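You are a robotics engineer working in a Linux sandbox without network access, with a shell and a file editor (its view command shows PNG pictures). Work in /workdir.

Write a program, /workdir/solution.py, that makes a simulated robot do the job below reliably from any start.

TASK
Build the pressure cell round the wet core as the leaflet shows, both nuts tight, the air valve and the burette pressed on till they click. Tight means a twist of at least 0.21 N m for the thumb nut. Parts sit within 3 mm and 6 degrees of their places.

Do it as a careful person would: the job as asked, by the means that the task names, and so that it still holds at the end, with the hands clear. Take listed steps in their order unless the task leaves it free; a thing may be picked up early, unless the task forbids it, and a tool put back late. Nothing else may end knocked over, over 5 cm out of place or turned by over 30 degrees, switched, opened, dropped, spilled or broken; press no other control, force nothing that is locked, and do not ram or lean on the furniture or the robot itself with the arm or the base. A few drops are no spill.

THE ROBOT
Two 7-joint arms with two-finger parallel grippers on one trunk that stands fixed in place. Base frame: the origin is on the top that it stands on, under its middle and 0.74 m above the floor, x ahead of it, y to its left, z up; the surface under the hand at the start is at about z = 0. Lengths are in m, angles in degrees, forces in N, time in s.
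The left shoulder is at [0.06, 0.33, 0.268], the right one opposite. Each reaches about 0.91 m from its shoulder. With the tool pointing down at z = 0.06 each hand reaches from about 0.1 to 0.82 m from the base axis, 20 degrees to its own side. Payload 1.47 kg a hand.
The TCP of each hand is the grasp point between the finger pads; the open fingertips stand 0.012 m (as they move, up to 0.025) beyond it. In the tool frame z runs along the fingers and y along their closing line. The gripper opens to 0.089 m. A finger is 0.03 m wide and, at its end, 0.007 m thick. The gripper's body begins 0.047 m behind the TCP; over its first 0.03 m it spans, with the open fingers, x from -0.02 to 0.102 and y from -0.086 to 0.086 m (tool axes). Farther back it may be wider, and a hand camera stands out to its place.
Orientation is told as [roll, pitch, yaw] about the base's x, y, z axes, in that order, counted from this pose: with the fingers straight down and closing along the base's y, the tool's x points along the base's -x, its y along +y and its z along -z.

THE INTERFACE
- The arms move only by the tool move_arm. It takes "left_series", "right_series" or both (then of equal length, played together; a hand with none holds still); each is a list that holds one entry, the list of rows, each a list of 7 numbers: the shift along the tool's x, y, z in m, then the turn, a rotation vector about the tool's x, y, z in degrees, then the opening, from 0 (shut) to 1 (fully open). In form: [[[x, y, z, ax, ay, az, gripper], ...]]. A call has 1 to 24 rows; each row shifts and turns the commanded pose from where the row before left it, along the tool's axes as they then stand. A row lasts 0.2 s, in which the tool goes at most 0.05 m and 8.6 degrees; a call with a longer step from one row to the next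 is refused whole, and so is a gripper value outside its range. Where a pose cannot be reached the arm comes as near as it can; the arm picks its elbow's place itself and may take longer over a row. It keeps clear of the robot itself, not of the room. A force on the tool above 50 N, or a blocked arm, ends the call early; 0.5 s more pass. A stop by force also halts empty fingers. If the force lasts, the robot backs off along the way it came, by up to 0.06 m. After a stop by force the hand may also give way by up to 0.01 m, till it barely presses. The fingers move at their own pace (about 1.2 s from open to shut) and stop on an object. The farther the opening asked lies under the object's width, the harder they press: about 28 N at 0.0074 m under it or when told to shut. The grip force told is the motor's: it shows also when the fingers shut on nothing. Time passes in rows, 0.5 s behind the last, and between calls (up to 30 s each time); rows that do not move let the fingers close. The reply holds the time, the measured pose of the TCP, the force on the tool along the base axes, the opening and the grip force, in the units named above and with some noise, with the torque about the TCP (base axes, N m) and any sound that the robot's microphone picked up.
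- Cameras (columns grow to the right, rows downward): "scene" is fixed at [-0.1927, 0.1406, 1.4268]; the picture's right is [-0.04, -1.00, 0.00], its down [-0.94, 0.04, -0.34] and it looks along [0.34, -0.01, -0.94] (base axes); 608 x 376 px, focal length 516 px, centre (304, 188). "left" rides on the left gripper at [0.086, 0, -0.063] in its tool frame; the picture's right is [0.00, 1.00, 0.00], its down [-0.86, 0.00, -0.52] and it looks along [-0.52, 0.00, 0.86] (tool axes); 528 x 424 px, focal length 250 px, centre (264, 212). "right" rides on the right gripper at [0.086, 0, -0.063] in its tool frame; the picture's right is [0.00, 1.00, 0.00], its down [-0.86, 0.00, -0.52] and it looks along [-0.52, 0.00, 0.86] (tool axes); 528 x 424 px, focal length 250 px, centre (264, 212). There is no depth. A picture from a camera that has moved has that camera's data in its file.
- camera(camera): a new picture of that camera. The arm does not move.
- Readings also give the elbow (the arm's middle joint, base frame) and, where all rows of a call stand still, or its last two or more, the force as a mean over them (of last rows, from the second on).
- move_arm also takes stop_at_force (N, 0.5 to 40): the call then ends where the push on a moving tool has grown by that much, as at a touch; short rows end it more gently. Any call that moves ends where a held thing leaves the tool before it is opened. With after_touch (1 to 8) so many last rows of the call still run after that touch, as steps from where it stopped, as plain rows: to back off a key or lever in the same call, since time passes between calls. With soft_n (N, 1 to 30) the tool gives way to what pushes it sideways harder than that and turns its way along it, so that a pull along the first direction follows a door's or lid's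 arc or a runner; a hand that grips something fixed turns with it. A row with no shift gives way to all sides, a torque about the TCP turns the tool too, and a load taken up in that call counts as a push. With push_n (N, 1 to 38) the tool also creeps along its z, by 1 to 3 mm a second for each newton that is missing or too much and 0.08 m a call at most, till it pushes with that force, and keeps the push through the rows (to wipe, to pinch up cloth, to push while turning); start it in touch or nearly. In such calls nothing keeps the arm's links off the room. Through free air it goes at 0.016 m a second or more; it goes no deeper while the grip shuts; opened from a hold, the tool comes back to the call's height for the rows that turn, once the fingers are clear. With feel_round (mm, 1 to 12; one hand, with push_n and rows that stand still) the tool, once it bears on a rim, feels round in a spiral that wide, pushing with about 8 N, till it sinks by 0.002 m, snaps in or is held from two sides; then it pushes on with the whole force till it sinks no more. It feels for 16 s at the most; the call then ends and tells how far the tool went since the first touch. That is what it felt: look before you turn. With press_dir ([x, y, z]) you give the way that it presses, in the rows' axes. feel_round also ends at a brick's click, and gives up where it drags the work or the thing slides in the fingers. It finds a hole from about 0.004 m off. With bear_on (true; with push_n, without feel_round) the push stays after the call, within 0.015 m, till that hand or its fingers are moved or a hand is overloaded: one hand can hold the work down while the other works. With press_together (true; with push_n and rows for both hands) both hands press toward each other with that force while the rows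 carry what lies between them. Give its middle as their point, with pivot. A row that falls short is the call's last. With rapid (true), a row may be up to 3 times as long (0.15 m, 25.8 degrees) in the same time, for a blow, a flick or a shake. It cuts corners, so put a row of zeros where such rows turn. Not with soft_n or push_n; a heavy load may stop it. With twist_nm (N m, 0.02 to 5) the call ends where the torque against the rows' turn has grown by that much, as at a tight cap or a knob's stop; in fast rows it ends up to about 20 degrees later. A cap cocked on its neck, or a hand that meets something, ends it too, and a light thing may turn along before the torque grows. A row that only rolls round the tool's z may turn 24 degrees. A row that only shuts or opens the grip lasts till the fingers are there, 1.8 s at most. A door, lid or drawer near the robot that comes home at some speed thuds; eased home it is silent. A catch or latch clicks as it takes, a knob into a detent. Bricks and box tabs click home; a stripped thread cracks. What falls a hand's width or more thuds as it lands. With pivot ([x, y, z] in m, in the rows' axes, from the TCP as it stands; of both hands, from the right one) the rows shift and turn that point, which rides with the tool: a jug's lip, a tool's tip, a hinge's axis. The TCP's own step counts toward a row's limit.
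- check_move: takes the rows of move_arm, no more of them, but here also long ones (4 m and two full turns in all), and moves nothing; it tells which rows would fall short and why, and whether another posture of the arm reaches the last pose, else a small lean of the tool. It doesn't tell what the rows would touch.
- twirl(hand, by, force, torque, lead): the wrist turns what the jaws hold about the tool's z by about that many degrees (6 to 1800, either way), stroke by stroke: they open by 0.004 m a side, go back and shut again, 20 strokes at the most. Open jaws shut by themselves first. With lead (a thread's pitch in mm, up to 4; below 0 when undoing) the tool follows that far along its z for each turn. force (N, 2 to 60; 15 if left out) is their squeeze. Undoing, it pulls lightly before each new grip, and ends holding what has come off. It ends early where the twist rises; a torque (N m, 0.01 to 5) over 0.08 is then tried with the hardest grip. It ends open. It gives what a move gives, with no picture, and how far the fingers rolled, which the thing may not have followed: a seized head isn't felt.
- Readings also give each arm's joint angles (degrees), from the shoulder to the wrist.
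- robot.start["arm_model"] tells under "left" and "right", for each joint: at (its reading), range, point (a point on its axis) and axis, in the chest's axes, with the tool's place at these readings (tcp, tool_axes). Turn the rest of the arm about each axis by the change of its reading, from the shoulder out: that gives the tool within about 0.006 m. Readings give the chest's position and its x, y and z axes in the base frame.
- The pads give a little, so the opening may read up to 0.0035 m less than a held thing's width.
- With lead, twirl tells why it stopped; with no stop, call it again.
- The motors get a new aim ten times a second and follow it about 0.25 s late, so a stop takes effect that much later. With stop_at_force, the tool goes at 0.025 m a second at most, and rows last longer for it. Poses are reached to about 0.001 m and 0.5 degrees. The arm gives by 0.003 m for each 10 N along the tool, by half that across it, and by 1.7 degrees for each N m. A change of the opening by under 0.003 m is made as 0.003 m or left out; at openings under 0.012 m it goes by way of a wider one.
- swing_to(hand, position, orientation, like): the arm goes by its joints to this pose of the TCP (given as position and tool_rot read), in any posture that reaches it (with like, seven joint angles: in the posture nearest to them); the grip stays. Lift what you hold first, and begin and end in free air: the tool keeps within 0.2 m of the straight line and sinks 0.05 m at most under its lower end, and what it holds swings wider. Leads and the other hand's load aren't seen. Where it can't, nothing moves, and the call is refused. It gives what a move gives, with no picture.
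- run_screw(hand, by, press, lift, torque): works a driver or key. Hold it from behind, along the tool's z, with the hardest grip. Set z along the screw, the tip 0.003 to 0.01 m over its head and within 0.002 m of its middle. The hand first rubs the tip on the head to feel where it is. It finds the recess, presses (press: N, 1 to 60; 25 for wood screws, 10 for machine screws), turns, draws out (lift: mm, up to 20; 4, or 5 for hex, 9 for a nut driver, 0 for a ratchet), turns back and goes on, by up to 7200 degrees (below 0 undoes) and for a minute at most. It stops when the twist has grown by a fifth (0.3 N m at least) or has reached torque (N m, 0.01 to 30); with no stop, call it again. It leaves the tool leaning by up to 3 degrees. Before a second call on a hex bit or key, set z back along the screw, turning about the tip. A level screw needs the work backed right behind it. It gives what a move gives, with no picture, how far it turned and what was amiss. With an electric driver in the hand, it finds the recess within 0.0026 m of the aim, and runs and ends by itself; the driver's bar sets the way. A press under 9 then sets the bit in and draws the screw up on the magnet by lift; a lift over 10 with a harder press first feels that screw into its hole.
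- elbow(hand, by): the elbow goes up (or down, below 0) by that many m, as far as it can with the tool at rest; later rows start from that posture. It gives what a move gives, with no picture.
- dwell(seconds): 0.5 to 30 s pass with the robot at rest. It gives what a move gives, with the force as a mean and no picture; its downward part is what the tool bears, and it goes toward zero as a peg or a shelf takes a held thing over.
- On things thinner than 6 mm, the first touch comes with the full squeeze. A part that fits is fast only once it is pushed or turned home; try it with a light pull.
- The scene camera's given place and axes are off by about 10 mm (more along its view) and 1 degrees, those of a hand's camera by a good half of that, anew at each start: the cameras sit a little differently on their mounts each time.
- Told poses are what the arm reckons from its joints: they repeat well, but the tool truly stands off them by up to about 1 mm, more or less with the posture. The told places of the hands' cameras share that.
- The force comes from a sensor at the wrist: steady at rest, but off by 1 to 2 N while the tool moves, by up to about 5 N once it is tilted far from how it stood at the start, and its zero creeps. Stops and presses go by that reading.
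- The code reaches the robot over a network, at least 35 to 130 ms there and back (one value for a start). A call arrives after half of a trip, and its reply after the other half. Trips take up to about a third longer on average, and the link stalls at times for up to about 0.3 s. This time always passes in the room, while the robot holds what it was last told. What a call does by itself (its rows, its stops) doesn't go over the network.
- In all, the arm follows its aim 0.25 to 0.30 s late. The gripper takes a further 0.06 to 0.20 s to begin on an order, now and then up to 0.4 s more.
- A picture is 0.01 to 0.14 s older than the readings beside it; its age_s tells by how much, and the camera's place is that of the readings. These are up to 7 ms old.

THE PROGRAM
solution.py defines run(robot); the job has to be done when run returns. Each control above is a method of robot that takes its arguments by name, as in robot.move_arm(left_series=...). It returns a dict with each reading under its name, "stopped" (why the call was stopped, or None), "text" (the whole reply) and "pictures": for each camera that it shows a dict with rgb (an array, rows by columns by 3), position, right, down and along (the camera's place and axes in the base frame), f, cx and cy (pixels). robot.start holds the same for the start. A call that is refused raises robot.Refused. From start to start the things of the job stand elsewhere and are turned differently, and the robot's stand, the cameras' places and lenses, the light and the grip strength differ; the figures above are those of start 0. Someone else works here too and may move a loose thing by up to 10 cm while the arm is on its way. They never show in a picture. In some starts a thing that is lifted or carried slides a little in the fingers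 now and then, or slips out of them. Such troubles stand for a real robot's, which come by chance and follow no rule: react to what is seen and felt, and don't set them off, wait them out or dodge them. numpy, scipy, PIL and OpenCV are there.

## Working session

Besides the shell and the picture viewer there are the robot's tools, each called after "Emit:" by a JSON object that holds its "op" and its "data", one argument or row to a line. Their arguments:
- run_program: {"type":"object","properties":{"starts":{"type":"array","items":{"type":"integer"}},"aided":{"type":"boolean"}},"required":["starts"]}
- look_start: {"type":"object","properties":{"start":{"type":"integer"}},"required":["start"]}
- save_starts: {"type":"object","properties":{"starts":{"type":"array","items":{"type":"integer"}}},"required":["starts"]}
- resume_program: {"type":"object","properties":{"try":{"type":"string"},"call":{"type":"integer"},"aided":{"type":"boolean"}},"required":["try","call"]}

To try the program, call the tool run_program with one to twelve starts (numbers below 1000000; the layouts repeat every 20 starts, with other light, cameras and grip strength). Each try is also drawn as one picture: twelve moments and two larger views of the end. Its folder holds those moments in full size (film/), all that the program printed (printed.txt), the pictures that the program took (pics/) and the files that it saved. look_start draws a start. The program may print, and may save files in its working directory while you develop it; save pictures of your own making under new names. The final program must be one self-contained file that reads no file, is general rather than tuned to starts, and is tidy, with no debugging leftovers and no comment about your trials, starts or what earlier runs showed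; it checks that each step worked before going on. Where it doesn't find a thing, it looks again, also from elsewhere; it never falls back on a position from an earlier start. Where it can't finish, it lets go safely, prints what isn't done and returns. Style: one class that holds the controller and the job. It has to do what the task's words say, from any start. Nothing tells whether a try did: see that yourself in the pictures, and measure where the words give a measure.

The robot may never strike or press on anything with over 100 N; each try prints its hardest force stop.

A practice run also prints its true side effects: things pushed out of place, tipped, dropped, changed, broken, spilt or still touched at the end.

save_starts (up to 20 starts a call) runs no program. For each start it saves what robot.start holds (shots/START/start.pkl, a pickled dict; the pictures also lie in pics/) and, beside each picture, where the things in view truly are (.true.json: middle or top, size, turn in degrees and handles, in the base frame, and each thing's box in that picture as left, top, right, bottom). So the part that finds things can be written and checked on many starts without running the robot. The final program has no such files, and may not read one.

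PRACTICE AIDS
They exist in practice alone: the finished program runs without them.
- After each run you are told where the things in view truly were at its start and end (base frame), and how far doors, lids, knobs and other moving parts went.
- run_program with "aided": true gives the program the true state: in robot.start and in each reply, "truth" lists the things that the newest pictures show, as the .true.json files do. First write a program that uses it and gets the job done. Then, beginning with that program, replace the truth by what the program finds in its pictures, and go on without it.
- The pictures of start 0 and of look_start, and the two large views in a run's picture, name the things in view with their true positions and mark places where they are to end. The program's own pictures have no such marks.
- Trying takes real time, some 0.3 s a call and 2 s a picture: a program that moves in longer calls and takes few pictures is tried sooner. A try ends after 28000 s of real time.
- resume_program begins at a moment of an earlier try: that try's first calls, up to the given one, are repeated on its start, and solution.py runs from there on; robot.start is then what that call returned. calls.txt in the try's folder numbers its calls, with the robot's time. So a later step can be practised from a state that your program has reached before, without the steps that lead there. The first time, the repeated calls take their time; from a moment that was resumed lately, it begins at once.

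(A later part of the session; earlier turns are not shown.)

Emit:
{"op": "run_program", "data": {
  "starts": [1001,1002,1003,1004,1005,1006,1007,1008,1009,1010,1011,1012],
  "aided": true
}}

```text
start 1001: the program ran to its end; ended at 516 s after 373 calls; force stops 0; side effects: none; picture: runs/066_start1001/film.png
truly, at the start (base frame, m): porous disc middle [0.638, 0.321, 0.006], turned 166.0 degrees; seal sleeve middle [0.442, 0.382, 0.008], turned -126.0 degrees; wet core middle [0.57, 0.414, 0.025], turned -99.0 degrees; seal collar middle [0.571, 0.229, 0.007], turned 140.0 degrees; cell head middle [0.342, 0.268, 0.018], turned 167.0 degrees; spacer middle [0.158, -0.012, 0.005], turned -25.0 degrees; spacer middle [0.193, 0.108, 0.005], turned -26.0 degrees; air valve middle [0.418, 0.074, 0.011], turned 4.0 degrees; burette middle [0.222, 0.062, 0.064], turned 100.0 degrees; thumb nut middle [0.371, 0.034, 0.008], turned 84.0 degrees; thumb nut middle [0.132, 0.149, 0.008], turned -1.0 degrees; leaflet middle [0.626, -0.027, 0.133], turned -131.0 degrees
truly, at the end (base frame, m): seal sleeve middle [0.414, 0.18, 0.042], turned 100.0 degrees; wet core middle [0.415, 0.181, 0.066], turned -157.0 degrees; seal collar middle [0.571, 0.229, 0.007], turned 140.0 degrees; cell head middle [0.342, 0.268, 0.018], turned 167.0 degrees; spacer middle [0.158, -0.012, 0.005], turned -25.0 degrees; spacer middle [0.193, 0.108, 0.005], turned -26.0 degrees; air valve middle [0.418, 0.074, 0.011], turned 4.0 degrees; burette middle [0.222, 0.062, 0.064], turned 100.0 degrees; thumb nut middle [0.371, 0.034, 0.008], turned 84.0 degrees; thumb nut middle [0.132, 0.149, 0.008], turned -1.0 degrees; leaflet middle [0.626, -0.027, 0.133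], turned -131.0 degrees
group 0
drop porous disc h 0.015 call 62 [([0.413, 0.18, 0.036], 0)]
  ok porous disc 33 calls [0.413  0.1822 0.03  ] [([0.413, 0.18, 0.036], 0)]
drop seal sleeve h 0.015 call 94 [([0.411, 0.185, 0.046], 8)]
  ok seal sleeve 87 calls [0.413  0.1822 0.034 ] [([0.413, 0.181, 0.042], 0)]
drop wet core h 0.07 call 190 [([0.423, 0.191, 0.066], 0)]
  ok wet core 213 calls [0.413  0.1822 0.041 ] [([0.415, 0.181, 0.066], 0)]
END cpu=90 wall=1234

start 1002: the program ran to its end; ended at 369 s after 242 calls; force stops 0; side effects: none; picture: runs/066_start1002/film.png
truly, at the start (base frame, m): porous disc middle [0.301, 0.246, 0.006], turned 24.0 degrees; seal sleeve middle [0.597, 0.45, 0.008], turned 9.0 degrees; wet core middle [0.471, 0.091, 0.025], turned -107.0 degrees; seal collar middle [0.758, 0.221, 0.007], turned -161.0 degrees; cell head middle [0.403, 0.43, 0.018], turned -47.0 degrees; spacer middle [0.345, 0.013, 0.005], turned -178.0 degrees; air valve middle [0.578, 0.203, 0.011], turned 104.0 degrees; burette middle [0.186, -0.015, 0.064], turned 168.0 degrees; thumb nut middle [0.395, 0.323, 0.008], turned 140.0 degrees; thumb nut middle [0.262, 0.095, 0.008], turned 126.0 degrees; leaflet middle [0.557, -0.091, 0.133], turned -139.0 degrees
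truly, at the end (base frame, m): seal sleeve middle [0.415, 0.18, 0.042], turned -52.0 degrees; wet core middle [0.415, 0.18, 0.066], turned -92.0 degrees; seal collar middle [0.415, 0.18, 0.089], turned 110.0 degrees; cell head middle [0.414, 0.18, 0.114], turned -135.0 degrees; spacer middle [0.345, 0.013, 0.005], turned -178.0 degrees; spacer middle [0.117, 0.187, 0.005], turned 153.0 degrees; air valve middle [0.578, 0.203, 0.011], turned 104.0 degrees; burette middle [0.186, -0.015, 0.064], turned 168.0 degrees; thumb nut middle [0.395, 0.323, 0.008], turned 140.0 degrees; thumb nut middle [0.262, 0.095, 0.008], turned 126.0 degrees; leaflet middle [0.557, -0.093, 0.133], turned -140.0 degrees
group 1
drop seal collar h 0.0 call 136 [([0.416, 0.182, 0.094], 11)]
  ok seal collar 72 calls [0.4141 0.1802 0.0825] [([0.414, 0.18, 0.089], 0)]
drop cell head h 0.04 call 208 [([0.491, 0.03, 0.018], 0)]
  ok cell head 55 calls [0.4141 0.1802 0.096 ] [([0.414, 0.18, 0.114], 0)]
END cpu=77 wall=816

start 1003: the program ran to its end; ended at 502 s after 362 calls; force stops 0; side effects: none; picture: runs/066_start1003/film.png
truly, at the start (base frame, m): porous disc middle [0.521, 0.175, 0.006], turned -171.0 degrees; seal sleeve middle [0.64, 0.466, 0.008], turned -92.0 degrees; wet core middle [0.666, 0.29, 0.025], turned -166.0 degrees; seal collar middle [0.369, 0.422, 0.007], turned -128.0 degrees; cell head middle [0.257, 0.238, 0.018], turned -136.0 degrees; spacer middle [0.468, 0.101, 0.005], turned -148.0 degrees; spacer middle [0.262, -0.127, 0.005], turned -174.0 degrees; air valve middle [0.297, -0.069, 0.011], turned -25.0 degrees; burette middle [0.26, 0.052, 0.064], turned 150.0 degrees; thumb nut middle [0.129, 0.023, 0.008], turned -175.0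 degrees; thumb nut middle [0.372, 0.01, 0.008], turned 176.0 degrees; leaflet middle [0.574, -0.074, 0.133], turned -139.0 degrees
truly, at the end (base frame, m): seal sleeve middle [0.414, 0.18, 0.042], turned -153.0 degrees; wet core middle [0.414, 0.18, 0.066], turned 114.0 degrees; seal collar middle [0.414, 0.18, 0.089], turned -176.0 degrees; cell head middle [0.414, 0.181, 0.114], turned -136.0 degrees; spacer middle [0.468, 0.101, 0.005], turned -148.0 degrees; spacer middle [0.379, 0.157, 0.117], turned 1.0 degrees; air valve middle [0.297, -0.069, 0.011], turned -25.0 degrees; burette middle [0.26, 0.052, 0.064], turned 150.0 degrees; thumb nut middle [0.379, 0.15, 0.135], turned -114.0 degrees; thumb nut middle [0.37, 0.003, 0.008], turned 143.0 degrees; leaflet middle [0.577, -0.076, 0.133], turned -139.0 degrees
group 2
drop spacer h 0.04 call 191 [([0.468, 0.101, 0.005], 0), ([0.513, 0.017, 0.005], 180)]
  ok spacer 137 calls [0.3803 0.1466 0.108 ] [([0.468, 0.101, 0.005], 0), ([0.378, 0.155, 0.117], 90)]
drop thumb nut h 0.015 call 328 [([0.398, -0.006, 0.008], 0), ([0.37, 0.003, 0.008], 0)]
  ok thumb nut 55 calls [0.3803 0.1466 0.124 ] [([0.379, 0.15, 0.135], 2), ([0.37, 0.003, 0.008], 0)]
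END cpu=89 wall=1124

start 1004: the program ran to its end; ended at 916 s after 410 calls; force stops 0; side effects: none; picture: runs/066_start1004/film.png
truly, at the start (base frame, m): porous disc middle [0.516, 0.135, 0.006], turned 149.0 degrees; seal sleeve middle [0.693, 0.478, 0.008], turned -83.0 degrees; wet core middle [0.359, 0.475, 0.025], turned 47.0 degrees; seal collar middle [0.635, 0.281, 0.007], turned -16.0 degrees; cell head middle [0.491, 0.338, 0.018], turned 34.0 degrees; spacer middle [0.115, -0.021, 0.005], turned 53.0 degrees; spacer middle [0.215, -0.222, 0.005], turned 38.0 degrees; air valve middle [0.44, 0.049, 0.011], turned 108.0 degrees; burette middle [0.294, -0.023, 0.064], turned 109.0 degrees; thumb nut middle [0.384, -0.011, 0.008], turned -81.0 degrees; thumb nut middle [0.313, 0.188, 0.008], turned 31.0 degrees; leaflet middle [0.634, 0.01, 0.133], turned -134.0 degrees
truly, at the end (base frame, m): seal sleeve middle [0.414, 0.181, 0.042], turned -146.0 degrees; wet core middle [0.414, 0.18, 0.066], turned 58.0 degrees; seal collar middle [0.414, 0.18, 0.089], turned -2.0 degrees; cell head middle [0.414, 0.181, 0.114], turned 45.0 degrees; spacer middle [0.115, -0.021, 0.005], turned 53.0 degrees; spacer middle [0.381, 0.147, 0.113], turned 22.0 degrees; air valve middle [0.414, 0.181, 0.145], turned 161.0 degrees; burette middle [0.339, 0.106, 0.093], turned 141.0 degrees; thumb nut middle [0.38, 0.147, 0.132], turned -48.0 degrees; thumb nut middle [0.313, 0.188, 0.008], turned 31.0 degrees; leaflet middle [0.634, 0.009, 0.133], turned -134.0 degrees
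group 3
drop air valve h 0.0 call 264 [([0.584, 0.107, 0.02], 61)]
  ok air valve 94 calls [0.4143 0.1804 0.122 ] [([0.414, 0.181, 0.145], 1)]
drop burette h 0.04 call 357 [([0.339, 0.106, 0.093], 0)]
  FAILED the burette was not found 74 calls
stop Unfinished('the burette was not found')
END cpu=516 wall=1992

start 1005: the program ran to its end; ended at 298 s after 157 calls; force stops 0; side effects: none; picture: runs/066_start1005/film.png
truly, at the start (base frame, m): porous disc middle [0.371, -0.009, 0.006], turned 172.0 degrees; seal sleeve middle [0.452, 0.37, 0.008], turned -153.0 degrees; wet core middle [0.491, 0.144, 0.025], turned -4.0 degrees; seal collar middle [0.555, 0.258, 0.007], turned 9.0 degrees; cell head middle [0.348, 0.304, 0.018], turned 148.0 degrees; spacer middle [0.158, -0.205, 0.005], turned -20.0 degrees; spacer middle [0.142, 0.062, 0.005], turned -15.0 degrees; air valve middle [0.116, 0.212, 0.011], turned -23.0 degrees; burette middle [0.127, -0.045, 0.064], turned 154.0 degrees; thumb nut middle [0.07, -0.108, 0.008], turned -174.0 degrees; thumb nut middle [0.053, -0.181, 0.008], turned 138.0 degrees; leaflet middle [0.625, -0.035, 0.133], turned -133.0 degrees
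truly, at the end (base frame, m): seal sleeve middle [0.343, 0.109, 0.042], turned 161.0 degrees; wet core middle [0.343, 0.109, 0.066], turned -35.0 degrees; seal collar middle [0.555, 0.258, 0.007], turned 9.0 degrees; cell head middle [0.348, 0.304, 0.018], turned 148.0 degrees; spacer middle [0.158, -0.205, 0.005], turned -20.0 degrees; spacer middle [0.142, 0.062, 0.005], turned -15.0 degrees; air valve middle [0.116, 0.212, 0.011], turned -23.0 degrees; burette middle [0.127, -0.045, 0.064], turned 154.0 degrees; thumb nut middle [0.07, -0.108, 0.008], turned -174.0 degrees; thumb nut middle [0.053, -0.181, 0.008], turned 138.0 degrees; leaflet middle [0.625, -0.035, 0.133], turned -133.0 degrees
group 0
drop porous disc h 0.04 call 81 [([0.343, 0.11, 0.036], 180)]
  ok porous disc 53 calls [0.3433 0.1097 0.03  ] [([0.343, 0.11, 0.036], 180)]
drop seal sleeve h 0.015 call 114 [([0.343, 0.11, 0.042], 0)]
  ok seal sleeve 33 calls [0.3433 0.1097 0.034 ] [([0.343, 0.11, 0.042], 0)]
drop wet core h 0.0 call 146 [([0.343, 0.109, 0.066], 0)]
  ok wet core 32 calls [0.3433 0.1097 0.041 ] [([0.343, 0.109, 0.066], 0)]
END cpu=91 wall=642

start 1006: the program ran to its end; ended at 534 s after 327 calls; force stops 0; side effects: none; picture: runs/066_start1006/film.png
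truly, at the start (base frame, m): porous disc middle [0.53, 0.419, 0.006], turned -7.0 degrees; seal sleeve middle [0.499, 0.148, 0.008], turned 73.0 degrees; wet core middle [0.642, 0.223, 0.025], turned -131.0 degrees; seal collar middle [0.588, 0.35, 0.007], turned 43.0 degrees; cell head middle [0.263, 0.378, 0.018], turned 21.0 degrees; spacer middle [0.265, 0.25, 0.005], turned 152.0 degrees; air valve middle [0.242, -0.024, 0.011], turned 152.0 degrees; burette middle [0.299, 0.001, 0.064], turned 113.0 degrees; thumb nut middle [0.439, 0.013, 0.008], turned -23.0 degrees; thumb nut middle [0.171, -0.123, 0.008], turned 159.0 degrees; leaflet middle [0.55, -0.08, 0.133], turned -139.0 degrees
truly, at the end (base frame, m): seal sleeve middle [0.414, 0.18, 0.042], turned -4.0 degrees; wet core middle [0.414, 0.18, 0.066], turned -116.0 degrees; seal collar middle [0.473, 0.339, 0.03], turned -73.0 degrees; cell head middle [0.263, 0.378, 0.018], turned 21.0 degrees; spacer middle [0.265, 0.25, 0.005], turned 152.0 degrees; spacer middle [0.207, 0.09, 0.005], turned 6.0 degrees; air valve middle [0.242, -0.024, 0.011], turned 152.0 degrees; burette middle [0.299, 0.001, 0.064], turned 113.0 degrees; thumb nut middle [0.439, 0.013, 0.008], turned -23.0 degrees; thumb nut middle [0.171, -0.123, 0.008], turned 159.0 degrees; leaflet middle [0.55, -0.08, 0.133], turned -139.0 degrees
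group 1
drop seal collar h 0.07 call 132 [([0.414, 0.079, 0.011], 171)]
  FAILED the seal collar could not be brought into its place 214 calls
stop Unfinished('the seal collar could not be brought into its place')
END cpu=105 wall=1090

start 1007: the program ran to its end; ended at 1225 s after 427 calls; force stops 0; side effects: none; picture: runs/066_start1007/film.png
truly, at the start (base frame, m): porous disc middle [0.353, 0.245, 0.006], turned -78.0 degrees; seal sleeve middle [0.673, 0.246, 0.008], turned 13.0 degrees; wet core middle [0.58, 0.566, 0.025], turned 79.0 degrees; seal collar middle [0.523, 0.132, 0.007], turned -9.0 degrees; cell head middle [0.476, 0.362, 0.018], turned -99.0 degrees; spacer middle [0.382, -0.068, 0.005], turned 154.0 degrees; spacer middle [0.108, 0.109, 0.005], turned -25.0 degrees; air valve middle [0.349, -0.018, 0.011], turned 36.0 degrees; burette middle [0.198, -0.001, 0.064], turned 127.0 degrees; thumb nut middle [0.275, 0.155, 0.008], turned 81.0 degrees; thumb nut middle [0.269, -0.183, 0.008], turned -17.0 degrees; leaflet middle [0.564, -0.085, 0.133], turned -133.0 degrees
truly, at the end (base frame, m): seal sleeve middle [0.414, 0.18, 0.042], turned -17.0 degrees; wet core middle [0.414, 0.18, 0.066], turned -12.0 degrees; seal collar middle [0.414, 0.181, 0.089], turned -25.0 degrees; cell head middle [0.413, 0.18, 0.114], turned -135.0 degrees; spacer middle [0.38, 0.147, 0.113], turned -173.0 degrees; spacer middle [0.108, 0.109, 0.005], turned -25.0 degrees; air valve middle [0.349, -0.018, 0.011], turned 36.0 degrees; burette middle [0.198, -0.001, 0.064], turned 127.0 degrees; thumb nut middle [0.275, 0.155, 0.008], turned 81.0 degrees; thumb nut middle [0.38, 0.147, 0.132], turned -158.0 degrees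; leaflet middle [0.564, -0.085, 0.133], turned -133.0 degrees
group 2
drop spacer h 0.0 call 205 [([0.38, 0.147, 0.113], 0), ([0.108, 0.109, 0.005], 0)]
  FAILED the spacer could not be brought into its place 172 calls
drop thumb nut h 0.04 call 378 [([0.275, 0.155, 0.008], 0), ([0.541, 0.072, 0.013], 90)]
  ok thumb nut 57 calls [0.3803 0.1465 0.124 ] [([0.275, 0.155, 0.008], 0), ([0.38, 0.147, 0.132], 0)]
END cpu=782 wall=2531

start 1008: the program ran to its end; ended at 977 s after 451 calls; force stops 0; side effects: none; picture: runs/066_start1008/film.png
truly, at the start (base frame, m): porous disc middle [0.454, 0.097, 0.006], turned -50.0 degrees; seal sleeve middle [0.42, 0.379, 0.008], turned -133.0 degrees; wet core middle [0.562, 0.283, 0.025], turned 16.0 degrees; seal collar middle [0.23, 0.338, 0.007], turned 157.0 degrees; cell head middle [0.216, 0.134, 0.018], turned -109.0 degrees; spacer middle [0.136, -0.042, 0.005], turned 29.0 degrees; spacer middle [0.117, -0.128, 0.005], turned -154.0 degrees; air valve middle [0.385, 0.191, 0.011], turned -45.0 degrees; burette middle [0.066, -0.097, 0.064], turned 127.0 degrees; thumb nut middle [0.269, -0.147, 0.008], turned -61.0 degrees; thumb nut middle [0.341, -0.069, 0.008], turned 14.0 degrees; leaflet middle [0.541, -0.107, 0.133], turned -136.0 degrees
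truly, at the end (base frame, m): seal sleeve middle [0.343, 0.11, 0.042], turned 169.0 degrees; wet core middle [0.344, 0.111, 0.066], turned -42.0 degrees; seal collar middle [0.344, 0.111, 0.089], turned 141.0 degrees; cell head middle [0.343, 0.11, 0.114], turned -135.0 degrees; spacer middle [0.136, -0.042, 0.005], turned 29.0 degrees; spacer middle [0.31, 0.077, 0.113], turned -139.0 degrees; air valve middle [0.343, 0.11, 0.144], turned 117.0 degrees; burette middle [0.269, 0.036, 0.093], turned -159.0 degrees; thumb nut middle [0.269, -0.147, 0.008], turned -61.0 degrees; thumb nut middle [0.31, 0.076, 0.132], turned 44.0 degrees; leaflet middle [0.541, -0.107, 0.133], turned -136.0 degrees
group 3
drop air valve h 0.07 call 301 [([0.15, 0.155, 0.011], 90)]
  ok air valve 114 calls [0.3432 0.1103 0.122 ] [([0.343, 0.11, 0.144], 0)]
drop burette h 0.0 call 395 [([0.269, 0.036, 0.093], 0)]
  FAILED the burette was not found 68 calls
stop Unfinished('the burette was not found')
END cpu=555 wall=2152

start 1009: the program ran to its end; ended at 578 s after 416 calls; force stops 0; side effects: none; picture: runs/066_start1009/film.png
truly, at the start (base frame, m): porous disc middle [0.48, 0.299, 0.006], turned -88.0 degrees; seal sleeve middle [0.572, 0.377, 0.008], turned -50.0 degrees; wet core middle [0.556, 0.243, 0.025], turned -163.0 degrees; seal collar middle [0.278, 0.392, 0.007], turned 29.0 degrees; cell head middle [0.351, 0.268, 0.018], turned -138.0 degrees; spacer middle [0.371, 0.05, 0.005], turned 29.0 degrees; spacer middle [0.538, 0.071, 0.005], turned 29.0 degrees; air valve middle [0.447, 0.068, 0.011], turned -58.0 degrees; burette middle [0.188, 0.042, 0.064], turned 116.0 degrees; thumb nut middle [0.243, 0.105, 0.008], turned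 112.0 degrees; thumb nut middle [0.265, 0.043, 0.008], turned -21.0 degrees; leaflet middle [0.554, -0.123, 0.133], turned -136.0 degrees
truly, at the end (base frame, m): porous disc middle [0.414, 0.181, 0.036], turned -162.0 degrees; seal sleeve middle [0.411, 0.121, 0.032], turned -130.0 degrees; wet core middle [0.413, 0.181, 0.066], turned -113.0 degrees; seal collar middle [0.278, 0.392, 0.007], turned 29.0 degrees; cell head middle [0.351, 0.268, 0.018], turned -138.0 degrees; spacer middle [0.371, 0.05, 0.005], turned 29.0 degrees; spacer middle [0.538, 0.071, 0.005], turned 29.0 degrees; air valve middle [0.447, 0.068, 0.011], turned -58.0 degrees; burette middle [0.188, 0.042, 0.064], turned 116.0 degrees; thumb nut middle [0.243, 0.105, 0.008], turned 112.0 degrees; thumb nut middle [0.265, 0.043, 0.008], turned -21.0 degrees; leaflet middle [0.554, -0.123, 0.133], turned -136.0 degrees
group 0
drop porous disc h 0.015 call 61 [([0.414, 0.18, 0.036], 0)]
  ok porous disc 33 calls [0.4144 0.1803 0.03  ] [([0.414, 0.18, 0.036], 0)]
drop seal sleeve h 0.0 call 93 [([0.414, 0.18, 0.042], 0)]
  ok seal sleeve 38 calls [0.4144 0.1803 0.034 ] [([0.414, 0.18, 0.042], 0)]
drop wet core h 0.07 call 131 [([0.403, 0.175, 0.066], 0)]
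  ok wet core 306 calls [0.4144 0.1803 0.041 ] [([0.413, 0.181, 0.066], 0)]
END cpu=114 wall=1424

start 1010: the program ran to its end; ended at 432 s after 190 calls; force stops 0; side effects: none; picture: runs/066_start1010/film.png
truly, at the start (base frame, m): porous disc middle [0.461, 0.341, 0.006], turned 85.0 degrees; seal sleeve middle [0.62, 0.184, 0.008], turned 127.0 degrees; wet core middle [0.793, 0.35, 0.025], turned 179.0 degrees; seal collar middle [0.714, 0.147, 0.007], turned -121.0 degrees; cell head middle [0.325, 0.231, 0.018], turned -120.0 degrees; spacer middle [0.216, 0.179, 0.005], turned -36.0 degrees; spacer middle [0.396, 0.057, 0.005], turned 74.0 degrees; air valve middle [0.476, 0.047, 0.011], turned -102.0 degrees; burette middle [0.253, 0.072, 0.064], turned 117.0 degrees; thumb nut middle [0.507, 0.099, 0.008], turned 156.0 degrees; thumb nut middle [0.262, -0.032, 0.008], turned -2.0 degrees; leaflet middle [0.517, -0.127, 0.133], turned -134.0 degrees
truly, at the end (base frame, m): seal sleeve middle [0.414, 0.18, 0.042], turned 96.0 degrees; wet core middle [0.414, 0.18, 0.066], turned -136.0 degrees; seal collar middle [0.876, 0.637, 0.021], turned -141.0 degrees; cell head middle [0.325, 0.231, 0.018], turned -120.0 degrees; spacer middle [0.216, 0.179, 0.005], turned -36.0 degrees; spacer middle [0.396, 0.057, 0.005], turned 74.0 degrees; air valve middle [0.476, 0.047, 0.011], turned -102.0 degrees; burette middle [0.253, 0.072, 0.064], turned 117.0 degrees; thumb nut middle [0.507, 0.099, 0.008], turned 156.0 degrees; thumb nut middle [0.262, -0.032, 0.008], turned -2.0 degrees; leaflet middle [0.517, -0.127, 0.133], turned -134.0 degrees
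group 1
drop seal collar h 0.015 call 141 [([0.876, 0.637, 0.021], 96)]
  FAILED the seal collar was not found 70 calls
stop Unfinished('the seal collar was not found')
END cpu=177 wall=949

start 1011: the program ran to its end; ended at 478 s after 310 calls; force stops 0; side effects: none; picture: runs/066_start1011/film.png
truly, at the start (base frame, m): porous disc middle [0.514, 0.337, 0.006], turned 112.0 degrees; seal sleeve middle [0.39, 0.35, 0.008], turned 40.0 degrees; wet core middle [0.651, 0.344, 0.025], turned 43.0 degrees; seal collar middle [0.486, 0.098, 0.007], turned -70.0 degrees; cell head middle [0.36, -0.024, 0.018], turned -28.0 degrees; spacer middle [0.251, 0.236, 0.005], turned -173.0 degrees; spacer middle [0.239, -0.063, 0.005], turned -33.0 degrees; air valve middle [0.299, -0.12, 0.011], turned 145.0 degrees; burette middle [0.202, -0.014, 0.064], turned 133.0 degrees; thumb nut middle [0.269, 0.11, 0.008], turned -65.0 degrees; thumb nut middle [0.108, 0.114, 0.008], turned 19.0 degrees; leaflet middle [0.645, -0.014, 0.133], turned -140.0 degrees
truly, at the end (base frame, m): seal sleeve middle [0.414, 0.181, 0.042], turned 57.0 degrees; wet core middle [0.415, 0.181, 0.066], turned -32.0 degrees; seal collar middle [0.415, 0.181, 0.089], turned -31.0 degrees; cell head middle [0.414, 0.18, 0.114], turned 46.0 degrees; spacer middle [0.381, 0.147, 0.113], turned -142.0 degrees; spacer middle [0.239, -0.063, 0.005], turned -33.0 degrees; air valve middle [0.299, -0.12, 0.011], turned 145.0 degrees; burette middle [0.202, -0.014, 0.064], turned 133.0 degrees; thumb nut middle [0.38, 0.147, 0.132], turned -37.0 degrees; thumb nut middle [0.108, 0.114, 0.008], turned 19.0 degrees; leaflet middle [0.645, -0.014, 0.133], turned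 -140.0 degrees
group 2
drop spacer h 0.015 call 246 [([0.455, 0.095, 0.005], 180), ([0.239, -0.063, 0.005], 0)]
  ok spacer 53 calls [0.38   0.1467 0.108 ] [([0.381, 0.147, 0.113], 180), ([0.239, -0.063, 0.005], 0)]
drop thumb nut h 0.0 call 299 [([0.38, 0.147, 0.132], 0), ([0.108, 0.114, 0.008], 0)]
  ok thumb nut 32 calls [0.38   0.1467 0.124 ] [([0.38, 0.147, 0.132], 0), ([0.108, 0.114, 0.008], 0)]
END cpu=101 wall=1071

start 1012: the program ran to its end; ended at 605 s after 404 calls; force stops 0; side effects: none; picture: runs/066_start1012/film.png
truly, at the start (base frame, m): porous disc middle [0.6, 0.433, 0.006], turned 139.0 degrees; seal sleeve middle [0.67, 0.239, 0.008], turned -166.0 degrees; wet core middle [0.443, 0.056, 0.025], turned 11.0 degrees; seal collar middle [0.533, 0.137, 0.007], turned 24.0 degrees; cell head middle [0.41, 0.357, 0.018], turned -94.0 degrees; spacer middle [0.248, 0.048, 0.005], turned 32.0 degrees; spacer middle [0.303, 0.157, 0.005], turned 146.0 degrees; air valve middle [0.184, -0.116, 0.011], turned -172.0 degrees; burette middle [0.264, -0.014, 0.064], turned 170.0 degrees; thumb nut middle [0.338, 0.196, 0.008], turned -31.0 degrees; thumb nut middle [0.313, -0.038, 0.008], turned 41.0 degrees; leaflet middle [0.531, -0.122, 0.133], turned -129.0 degrees
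truly, at the end (base frame, m): seal sleeve middle [0.414, 0.18, 0.042], turned 163.0 degrees; wet core middle [0.415, 0.18, 0.066], turned 10.0 degrees; seal collar middle [0.415, 0.181, 0.089], turned 9.0 degrees; cell head middle [0.414, 0.18, 0.114], turned -135.0 degrees; spacer middle [0.381, 0.147, 0.113], turned -8.0 degrees; spacer middle [0.303, 0.157, 0.005], turned 146.0 degrees; air valve middle [0.414, 0.18, 0.144], turned -91.0 degrees; burette middle [0.339, 0.106, 0.092], turned 17.0 degrees; thumb nut middle [0.338, 0.196, 0.008], turned -31.0 degrees; thumb nut middle [0.38, 0.147, 0.132], turned 40.0 degrees; leaflet middle [0.532, -0.122, 0.133], turned -130.0 degrees
group 3
drop air valve h 0.04 call 265 [([0.552, 0.199, 0.011], 90)]
  ok air valve 84 calls [0.4137 0.1799 0.122 ] [([0.414, 0.18, 0.144], 0)]
drop burette h 0.07 call 328 [([0.371, 0.027, 0.016], 96)]
  ok burette 95 calls [0.3384 0.1053 0.028 ] [([0.339, 0.106, 0.092], 0)]
END cpu=109 wall=1299
```

```bash
cd /workdir; cp src/old/solution_064.py solution.py
```

```text
(no output)
```

```bash
cd /workdir; ls; ls src | head -100; wc -l solution.py src/old/solution_064.py; cmp solution.py src/old/solution_064.py && echo same; cat src/mk.sh; diff -r src src_bak_064 | head -150
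```

```text
a.py
base0.npy
circ.py
dv.py
exp1.py
exp2.py
fitbase.py
lib0.py
lib1.py
lm.py
lm2.py
mont.py
pics
pr.sh
run.py
runs
sheet.py
shots
solution.py
src
src_bak_038
src_bak_051
src_bak_064
start0
t1.py
v
a_head.py
an.py
b_geom.py
c_move.py
cal.pkl
d_init.py
dev.py
e_plan.py
ed.py
f_see.py
fake.py
g_find.py
h_job.py
mk.sh
o1.txt
o2.txt
off280.pkl
off304.pkl
off_state324.pkl
old
ov.py
room40.pkl
room41.pkl
room42.pkl
room43.pkl
room44.pkl
room45.pkl
room46.pkl
room47.pkl
room48.pkl
room49.pkl
room51.pkl
room52.pkl
room53.pkl
room54.pkl
room55.pkl
room56.pkl
room57.pkl
room58.pkl
room59.pkl
show.sh
t10.py
t11.py
t12.py
t13.py
t14.py
t15.py
t16.py
t17.py
t18.py
t19.py
t2.py
t20.py
t21.py
t22.py
t23.py
t24.py
t25.py
t26.py
t27.py
t28.py
t29.py
t3.py
t30.py
t31.py
t32.py
t33.py
t34.py
t35.py
t36.py
t37.py
t38.py
t39.py
t4.py
t40.py
t41.py
t42.py
t43.py
t44.py
t45.py
t46.py
t47.py
t48.py
t49.py
t5.py
t50.py
t51.py
t52.py
t53.py
t54.py
t55.py
t56.py
t57.py
t58.py
t59.py
t5lib.py
t6.py
t60.py
t61.py
t62.py
  1468 solution.py
  1468 src/old/solution_064.py
  2936 total
same
cd /workdir/src; cat a_head.py d_init.py b_geom.py c_move.py e_plan.py f_see.py g_find.py h_job.py "$@" > ../solution.py; python -m py_compile ../solution.py; rm -rf ../__pycache__
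diff -r src/a_head.py src_bak_064/a_head.py
24,29c24,29
< TONES = ((PAPER, (-0.3, 2), (0.08, 0.22), (0.06, 0.24)), (BLUE, (-3, 2), (-2, 0.12), (0.38, 3)),
<          (GREY, (-1.5, 0.6), (0, 0.15), (0.1, 0.32)), (TAN, (-1.1, 0.5), (0.25, 0.42), (-0.34, -0.08)),
<          (CREAM, (-0.8, 2), (0.13, 0.31), (-0.22, 0.1)), (BRASS, (-2, 2), (0.05, 0.55), (-3, -0.28)),
<          (BLACK, (-4, -0.65), (-0.2, 0.22), (-0.35, 0.3)), (BLACK, (-4, -1.1), (0.22, 0.37), (-0.27, 0.3)),
<          (SOIL, (-2, -0.3), (0.42, 0.7), (-0.55, -0.1)), (STEEL, (-1.4, 2), (0.05, 0.3), (-0.28, 0.32)),
<          (YELLOW, (-1.2, 1), (0.15, 0.45), (-3, -0.4)), (RED, (-3, 1), (0.68, 3), (-0.6, 0.3)))
---
> TONES = {PAPER: ((-0.3, 2), (0.08, 0.22), (0.06, 0.24)), BLUE: ((-3, 2), (-2, 0.12), (0.38, 3)),
>          GREY: ((-1.5, 0.6), (0, 0.15), (0.1, 0.32)), TAN: ((-1.1, 0.5), (0.25, 0.42), (-0.34, -0.08)),
>          CREAM: ((-0.8, 2), (0.13, 0.31), (-0.22, 0.1)), BRASS: ((-2, 2), (0.05, 0.55), (-3, -0.28)),
>          RED: ((-3, 1), (0.68, 3), (-0.6, 0.3)), BLACK: ((-4, -0.65), (-0.2, 0.22), (-0.35, 0.3)),
>          SOIL: ((-2, -0.3), (0.42, 0.7), (-0.55, -0.1)), STEEL: ((-1.4, 2), (0.05, 0.3), (-0.28, 0.32)),
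>          YELLOW: ((-1.2, 1), (0.15, 0.45), (-3, -0.4))}
Only in src: an.py
diff -r src/c_move.py src_bak_064/c_move.py
196c196
<         gaps = self.clearance(hand, joints, FULL_OPENING, planning=True, floor=self.floor)
---
>         gaps = self.clearance(hand, joints, self.arms[hand].opening, planning=True, floor=self.floor)
199,200d198
<                 if self.width(hand) < 0.08:
<                     self.grip(hand, FULL_OPENING)
Only in src: cal.pkl
Only in src: dev.py
Only in src: ed.py
diff -r src/f_see.py src_bak_064/f_see.py
30,31c30,31
<         for paint, *ranges in TONES:
<             result |= paint * ((cv2.inRange(tones, *np.transpose(ranges)) > 0) & (result != TABLE))
---
>         for paint, ranges in TONES.items():
>             result += paint * ((cv2.inRange(tones, *np.transpose(ranges)) > 0) & (result != TABLE))
Only in src: fake.py
diff -r src/g_find.py src_bak_064/g_find.py
84,85c84,85
<     def search(self, shape, rests, levels=(0.008,), askew=False, within=True):
<         """The best score and pose for a shape in the present pictures, within a region of the table.
---
>     def search(self, shape, rests, levels=(0.008,), askew=False):
>         """The best score and pose for a shape in the present pictures.
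91c91
<         region = within & self.table & (self.distance(GROUND, self.fixtures()) > 0.009)
---
>         region = self.table & (self.distance(GROUND, self.fixtures()) > 0.009)
187,190c187
<         """The best score and pose for a part in the present pictures, and whether that pose is askew.
< 
<         A part that has fallen may also lean on something, or lie on the half-built cell.
<         """
---
>         """The best score and pose for a part in the present pictures, and whether that pose is askew."""
200,204c197
<         top = max([0.04] + [each.pose[2, 3] + height(each.shape) for each in self.parts if each.seated])
<         regions = (True, (0.012, 0.026, 0.04, 0.054)), (length(GROUND - self.base[:3, 3]) < 0.07,
<                                                         np.arange(0.04, top + 0.03, 0.01))
<         other_score, other = max((self.search(part.shape, leaning, levels, askew=True, within=region)
<                                   for region, levels in regions), key=first)
---
>         other_score, other = self.search(part.shape, leaning, (0.012, 0.026, 0.04, 0.054), askew=True)
diff -r src/h_job.py src_bak_064/h_job.py
185,192d184
<     def dropped_home(self, hand, part, seat):
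<         """Whether a part that has slipped out of the fingers has dropped right into its place."""
<         found = part.pose
<         if part.fallen and part.kind not in CLICKING and (found is None or length((found - seat)[:3, 3]) < 0.003):
<             self.inspect(hand, part, seat)
<             part.pose, part.askew = (seat, False) if part.seated else (found, part.askew)
<         return part.seated
< 
206c198
<         seat, shunned, hand = self.base @ place, set(), "left"
---
>         shunned, hand = set(), "left"
210,211d201
<             if any(self.dropped_home(hand, part, seat) for part in parts):
<                 return
215c205
<             way, before = self.plan(part, seat, shunned), part.pose
---
>             way, before = self.plan(part, self.base @ place, shunned), part.pose
224c214
<                 self.deliver(hand, part, seat)
---
>                 self.deliver(hand, part, self.base @ place)
Only in src: mk.sh
Only in src: o1.txt
Only in src: o2.txt
Only in src: off280.pkl
Only in src: off304.pkl
Only in src: off_state324.pkl
Only in src: old
Only in src: ov.py
Only in src: room40.pkl
Only in src: room41.pkl
Only in src: room42.pkl
Only in src: room43.pkl
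Only in src: room44.pkl
Only in src: room45.pkl
Only in src: room46.pkl
Only in src: room47.pkl
Only in src: room48.pkl
Only in src: room49.pkl
Only in src: room51.pkl
Only in src: room52.pkl
Only in src: room53.pkl
Only in src: room54.pkl
Only in src: room55.pkl
Only in src: room56.pkl
Only in src: room57.pkl
Only in src: room58.pkl
Only in src: room59.pkl
Only in src: show.sh
Only in src: t10.py
Only in src: t11.py
Only in src: t12.py
Only in src: t13.py
Only in src: t14.py
Only in src: t15.py
Only in src: t16.py
Only in src: t17.py
Only in src: t18.py
Only in src: t19.py
Only in src: t2.py
Only in src: t20.py
Only in src: t21.py
Only in src: t22.py
Only in src: t23.py
Only in src: t24.py
Only in src: t25.py
Only in src: t26.py
Only in src: t27.py
Only in src: t28.py
Only in src: t29.py
Only in src: t3.py
Only in src: t30.py
Only in src: t31.py
Only in src: t32.py
Only in src: t33.py
Only in src: t34.py
Only in src: t35.py
Only in src: t36.py
Only in src: t37.py
Only in src: t38.py
Only in src: t39.py
Only in src: t4.py
Only in src: t40.py
Only in src: t41.py
Only in src: t42.py
```

```bash
cd /workdir/src; cat h_job.py; cat z_run.py
```

```text
    # ------------------------------------------------------------ handling

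    def holds(self, hand, part):
        return abs(self.width(hand) - part.hold.width) < 0.003 + 0.05 * part.hold.width

    def in_reach(self, hand, goal):
        series = [np.array(self.rows_to(hand, goal, 0.02), float).tolist()]
        return "fall short" not in self.robot.check_move(**{hand + "_series": series})["text"]

    def close_in(self, hand, part, style):
        """Lowers the open fingers round a part, measuring it on the way; False where that comes to nothing."""
        planned, views = part.pose, []
        for lift in (0.06, 0, 0):
            views.append(self.look(hand))
            self.recheck(views[-1])
            if part.pose is None:
                return False
            if self.measure(part, views[-2:], (7, 5, 3, 2)) < 0.25 or length((part.pose - planned)[:3, 3]) > 0.012:
                self.lose(part, planned)
                return False
            if len(views) == 2 and part.kind is NUT and part.fallen and not part.seated and self.rejudge(part, views):
                return False
            tool = self.grasp_pose(part, style)
            if lift and not self.in_reach(hand, tool):
                return False
            tool = pose(z=lift) @ tool
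            self.move(hand, tool, 0.03 if lift else 0.005, force=8 * (lift == 0), rest=2 * (lift > 0))
            if length((self.tool(hand) - tool)[:3, 3]) > 0.002:
                return False
        return True

    def approach(self, hand, part, style, posture):
        """Brings the open fingers round a part; where that fails, the hand stays clear of it."""
        part.hold = style.hold
        above = self.above(self.grasp_pose(part, style), part.hold)
        if not self.travel(hand, posture, above):
            return False
        self.grip(hand, part.hold.wide)
        if self.close_in(hand, part, style):
            return True
        self.move(hand, pose(z=max(above[2, 3] - self.tool(hand)[2, 3], 0)) @ self.arms[hand].aim)
        return False

    def pick(self, hand, part, style, posture):
        """Takes a part and lifts it; False where that comes to nothing."""
        if not self.approach(hand, part, style, posture):
            return False
        self.grip(hand, part.hold.shut)
        if self.holds(hand, part):
            self.measure(part, [self.look(hand)], (7, 5, 3, 2, 2), gripped=True)
            part.grasp, self.arms[hand].load, self.views = self.grasp(self.tool(hand), part), part, []
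        else:
            self.grip(hand, part.hold.wide)
            self.lose(part, part.pose, fallen=True)
        self.rise(hand, part.hold)
        return part.grasp is not None

    def look_at_load(self, hand):
        """Takes a picture and measures in it how the held part sits in the fingers."""
        part, view = self.arms[hand].load, self.look(hand)
        held = view.frame @ part.grasp
        pivot = view.frame @ pose(*(part.grasp @ pose(z=part.hold.pinch))[:3, 3])
        spin, others = 0.02 * (part.kind is HEAD), self.bodies()
        slid, share = self.fit(held, part.shape, [view], [0.002, 0.0005, 0, 0, 0, spin], (9, 6, 4, 3, 2), others, pivot)
        if length((slid - held)[:3, 3] @ view.frame[:3, :3:2]) > 0.0007 or share < 0.5:
            fits = [self.fit(pose(z=-drop) @ held, part.shape, [view], [0.002, 0.0004, 0.003, 0.003, 0.06, spin],
                             (12, 9, 6, 4, 3, 2), others, pose(z=-drop) @ pivot) for drop in (0, 0.006, 0.012, 0.018)]
            slid = next(frame for frame, share in fits if share > max(best for _, best in fits) - 0.15)
        part.grasp = inverse(view.frame) @ slid
        view.fingers.append((slid, part.shape))
        return view

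    def proud(self, hand, goal):
        """How far the held part stands over its goal."""
        return (self.tool(hand) @ self.arms[hand].load.grasp - goal)[2, 3]

    def push_down(self, hand, way, force):
        return self.move(hand, pose(z=-way) @ self.arms[hand].aim, 0.002, force)

    def tap_in(self, hand, goal, taps):
        """Taps on a seat, and round it, till the held part sinks in; True if it does."""
        part = self.arms[hand].load
        kind, tool = part.kind, goal @ inverse(part.grasp)
        near = 0.012 if kind is SPACER else 0.0074 if kind in CLICKING else min(0.0025, kind.lead / 2)
        for tap in taps:
            offset = self.settle(hand, pose(z=kind.lead + 0.003) @ tap @ tool)
            self.move(hand, pose(z=-0.004) @ offset @ tap @ tool, 0.0015, force=10 if kind in CLICKING else 4)
            proud = self.proud(hand, goal)
            if kind not in CLICKING and min(near, 0.0045) < proud < kind.lead - 0.0035:
                self.push_down(hand, proud + 0.005, 12)
            if not self.holds(hand, part):
                break
            if self.clicked or self.proud(hand, goal) < near:
                return True
            self.move(hand, pose(z=kind.lead + 0.003 - self.proud(hand, goal)) @ self.arms[hand].aim, 0.005)
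        return False

    def press_home(self, hand, goal):
        """Presses the held part on, harder and harder, till it clicks."""
        for force in (14, 20, 26, 32, 38):
            self.push_down(hand, 0.016, force)
            if self.clicked:
                self.push_down(hand, 0.012, force)
            if self.clicked or self.proud(hand, goal) < -0.004:
                break
        return self.clicked

    def insert(self, hand, part, goal):
        """Lowers the held part onto its seat; returns the seat as it was measured, or None."""
        kind, views, place = part.kind, [self.look_at_load(hand)], inverse(self.base) @ goal
        for count in (7, 18, len(TAPS)):
            self.move(hand, pose(z=kind.lead + 0.006) @ goal @ inverse(part.grasp), 0.03, rest=2)
            if not self.holds(hand, part):
                break
            views, self.clicked = [views[0], self.look_at_load(hand)], False
            goal = self.fit(self.base, BASE, views, [0.002, 0.002, 0.001, 0.001, 0.001, 0.005], (6, 4, 3, 2, 2),
                            self.bodies(), pose(*goal[:3, 3]))[0] @ place
            if self.tap_in(hand, goal, TAPS[:count]) and (kind not in CLICKING or self.press_home(hand, goal)):
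                return goal
            self.move(hand, pose(z=kind.lead + 0.006 - self.proud(hand, goal)) @ self.arms[hand].aim, 0.005)
        return None

    def release(self, hand, frame):
        """Lets the held part go where it is, and draws back."""
        arm = self.arms[hand]
        part, arm.load = arm.load, None
        part.pose, part.grasp, part.askew, part.fallen, self.views = frame, None, False, True, []
        self.grip(hand, part.hold.wide - 0.005)
        if frame is not None and self.on_edge(part):
            self.move(hand, arm.aim @ pose(z=-0.02), 0.005)
        self.rise(hand, part.hold)

    def shows(self, part, frame, views):
        """Whether the pictures show a part at about this pose on the base, where it is then measured."""
        part.pose = frame
        score = self.match([(view, view.paints) for view in views], frame, part.shape, 0.002, mounted=True)[0]
        return score > 0.2 and self.measure(part, views, (5, 4, 3, 2), lean=0.2 * (part.kind is VALVE)) > 0.25

    def inspect(self, hand, part, goal):
        """Checks in new pictures that a part is in its place on the base.

        One that is in doubt is looked at from two more sides, and so is the valve, which can click on at a slant.
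        """
        views, bearing = [self.look(hand)], heading(goal[:3, 3] - self.arms[hand].shoulder)
        found = part.kind is not VALVE and self.shows(part, goal, views)
        if not found:
            more = [self.look_at(hand, goal[:3, 3], 0.22, bearing + turn, 40) for turn in (-45, 45)]
            found = self.shows(part, goal, [view for view in more if view] or views)
        if found:
            part.seated = length((part.pose - goal)[:3, 3]) < 0.003 and incline(part.pose) < 3.2
        else:
            self.lose(part, goal, fallen=True)

    def deliver(self, hand, part, seat):
        """Takes the held part to its seat or, failing that, to a clear spot or back."""
        for detour, goals in enumerate(chain(self.destinations(part, seat), [part.pose[None]])):
            ways = self.placings(hand, part, part.hold, part.grasp, goals) if detour or part.hold.final else []
            for _, goal, posture in ways[:9:3]:
                if not self.holds(hand, part):
                    break
                if not self.travel(hand, posture, self.above(goal @ inverse(part.grasp), part.hold)):
                    continue
                if not (self.holds(hand, part) and self.in_reach(hand, goal @ inverse(part.grasp))):
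                    continue
                if detour:
                    self.look_at_load(hand)
                    self.move(hand, pose(z=0.015) @ goal @ inverse(part.grasp), 0.03)
                    self.push_down(hand, 0.025, 4)
                    if self.holds(hand, part):
                        return self.release(hand, goal)
                    break
                goal = self.insert(hand, part, goal)
                if goal is not None:
                    self.release(hand, goal)
                    return self.inspect(hand, part, goal)
                self.rise(hand, part.hold)
                break
        if self.holds(hand, part):
            raise Unfinished(f"the {part.kind.name} could not be set down")
        place = self.tool(hand)
        self.release(hand, None)
        self.lose(part, place, fallen=True)

    def dropped_home(self, hand, part, seat):
        """Whether a part that has slipped out of the fingers has dropped right into its place."""
        found = part.pose
        if part.fallen and part.kind not in CLICKING and (found is None or length((found - seat)[:3, 3]) < 0.003):
            self.inspect(hand, part, seat)
            part.pose, part.askew = (seat, False) if part.seated else (found, part.askew)
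        return part.seated

    def make_room(self, part):
        """Moves the tallest of the loose things round a part to a clear spot."""
        near = [other for other in self.parts if other is not part and other.pose is not None and not other.seated
                and length((other.pose - part.pose)[:2, 3]) < 0.12]
        other = max(near, key=lambda other: height(other.shape), default=None)
        way = other and self.plan(other, None, set())
        if way and self.pick(way[0], other, *way[1:]):
            self.deliver(way[0], other, None)

    # ----------------------------------------------------------------- job

    def install(self, kind, place):
        """Puts one part of a kind in its place on the base."""
        seat, shunned, hand = self.base @ place, set(), "left"
        for _ in range(15):
            parts = [part for part in self.parts if part.kind is kind and not part.seated]
            self.find_parts(hand, parts)
            if any(self.dropped_home(hand, part, seat) for part in parts):
                return
            part = min(parts, key=lambda part: part.pose is None)
            if part.pose is None:
                raise Unfinished(f"the {kind.name} was not found")
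            way, before = self.plan(part, seat, shunned), part.pose
            if way is None:
                if not shunned:
                    self.make_room(part)
                self.lose(part, before, fallen=True)
                shunned.clear()
                continue
            hand, style, posture = way
            if self.pick(hand, part, style, posture):
                self.deliver(hand, part, seat)
            if part.pose is None or length((part.pose - before)[:3, 3]) > 0.015:
                shunned.clear()
            else:
                shunned |= {(hand, style._replace(yaw=(style.yaw + turn) % 360, tilt=style.tilt + lean))
                            for turn in (-30, -15, 0, 15, 30) for lean in (-5, 0, 5)}
            if part.seated:
                return
        raise Unfinished(f"the {kind.name} could not be brought into its place")

    def reach_nut(self, nut):
        """Brings a hand's open fingers round a nut on its stud; returns that hand and the posture over it."""
        styles = [Style(NUT.hold, yaw) for yaw in YAWS]
        tools, options = [self.grasp_pose(nut, style) for style in styles], []
        for hand in HANDS:
            merits, postures = self.rate(hand, tools, nut, NUT.hold, NUT.hold.wide)
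            bonus = np.maximum(merits, 0).mean() - 0.15 * self.arms[hand].parked
            ways = [(merit + bonus - abs(posture[6]) / 300, hand, style, posture)
                    for merit, style, posture in zip(merits, styles, postures) if merit > 0]
            options += sorted(ways, key=first, reverse=True)[:6:3]
        for _, hand, style, posture in sorted(options, key=first, reverse=True):
            if self.approach(hand, nut, style, posture):
                return hand, posture, self.grasp_pose(nut, style)
            if nut.pose is None:
                break
        raise Unfinished("a thumb nut could not be reached")

    def twirl(self, nut, degrees):
        """Turns a nut on by up to so many degrees; returns how far the fingers went and the twist that stopped them."""
        if nut.reach is None:
            hand, posture, tool = self.reach_nut(nut)
        else:
            hand, posture, tool = nut.reach
            if not (self.travel(hand, posture, self.above(tool, NUT.hold))
                    and self.move(hand, pose(z=0.02) @ tool) and self.move(hand, tool, 0.005, force=8)):
                raise Unfinished("a thumb nut could not be reached")
        rolled, stopped = 0, ""
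        while degrees - rolled > 20 and not stopped:
            self.reply = self.robot.twirl(hand=hand, by=min(degrees - rolled, 1800), force=20, torque=TWIST_ASKED,
                                          lead=THREAD_MM)
            rolled, stopped = rolled + abs(self.reply["fingers rolled"]), self.reply["stopped"] or ""
        sunk = pose(z=-rolled / 360 * THREAD_MM / 1000)
        nut.pose, nut.reach = sunk @ nut.pose, (hand, posture, sunk @ tool)
        self.arms[hand].aim = self.tool(hand)
        self.grip(hand, NUT.hold.wide)
        self.rise(hand, NUT.hold)
        told = re.search(r"([\d.]+) N m", stopped)
        return rolled, TWIST_ASKED if "rose to the torque" in stopped else float(told[1]) if told else 0.0

    def tighten(self):
        """Runs both nuts down evenly, so that the head stays level, till neither turns any more."""
        nuts = [part for part in self.parts if part.kind is NUT]
        for nut in nuts:
            self.twirl(nut, FREE_RUN)
        for _ in range(8):
            results = [self.twirl(nut, 240) for nut in nuts]
            if all(rolled < 60 and twist > TWIST_ENOUGH for rolled, twist in results):
                break
        else:
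            raise Unfinished("the thumb nuts did not come tight")
        if any(nut.pose[2, 3] > NUT.seats[0][1] - 0.003 for nut in nuts):
            raise Unfinished("a thumb nut has jammed high on its stud")

    def stand_back(self):
        """Sets down what is still held and draws both arms back."""
        for hand in sorted(HANDS, key=lambda hand: self.arms[hand].parked):
            part = self.arms[hand].load
            if part:
                self.push_down(hand, self.tool(hand)[2, 3], 4)
                self.release(hand, self.tool(hand) @ part.grasp)
            self.park(hand)

    def build(self):
        steps = [(f"fit the {kind.name}", self.install, kind, pose(x, 0, z)) for kind in KINDS for x, z in kind.seats]
        steps.insert(-len(CLICKING), ("tighten the thumb nuts", self.tighten))
        steps.insert(0, ("find the base", self.learn_room))
        try:
            while steps:
                _, action, *arguments = steps[0]
                action(*arguments)
                steps.pop(0)
        except (Unfinished, self.robot.Refused) as trouble:
            print(f"Stopped: {trouble}. Not done: {', '.join(step[0] for step in steps)}.")
        self.stand_back()


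def run(robot):
    CellBuilder(robot).build()
```

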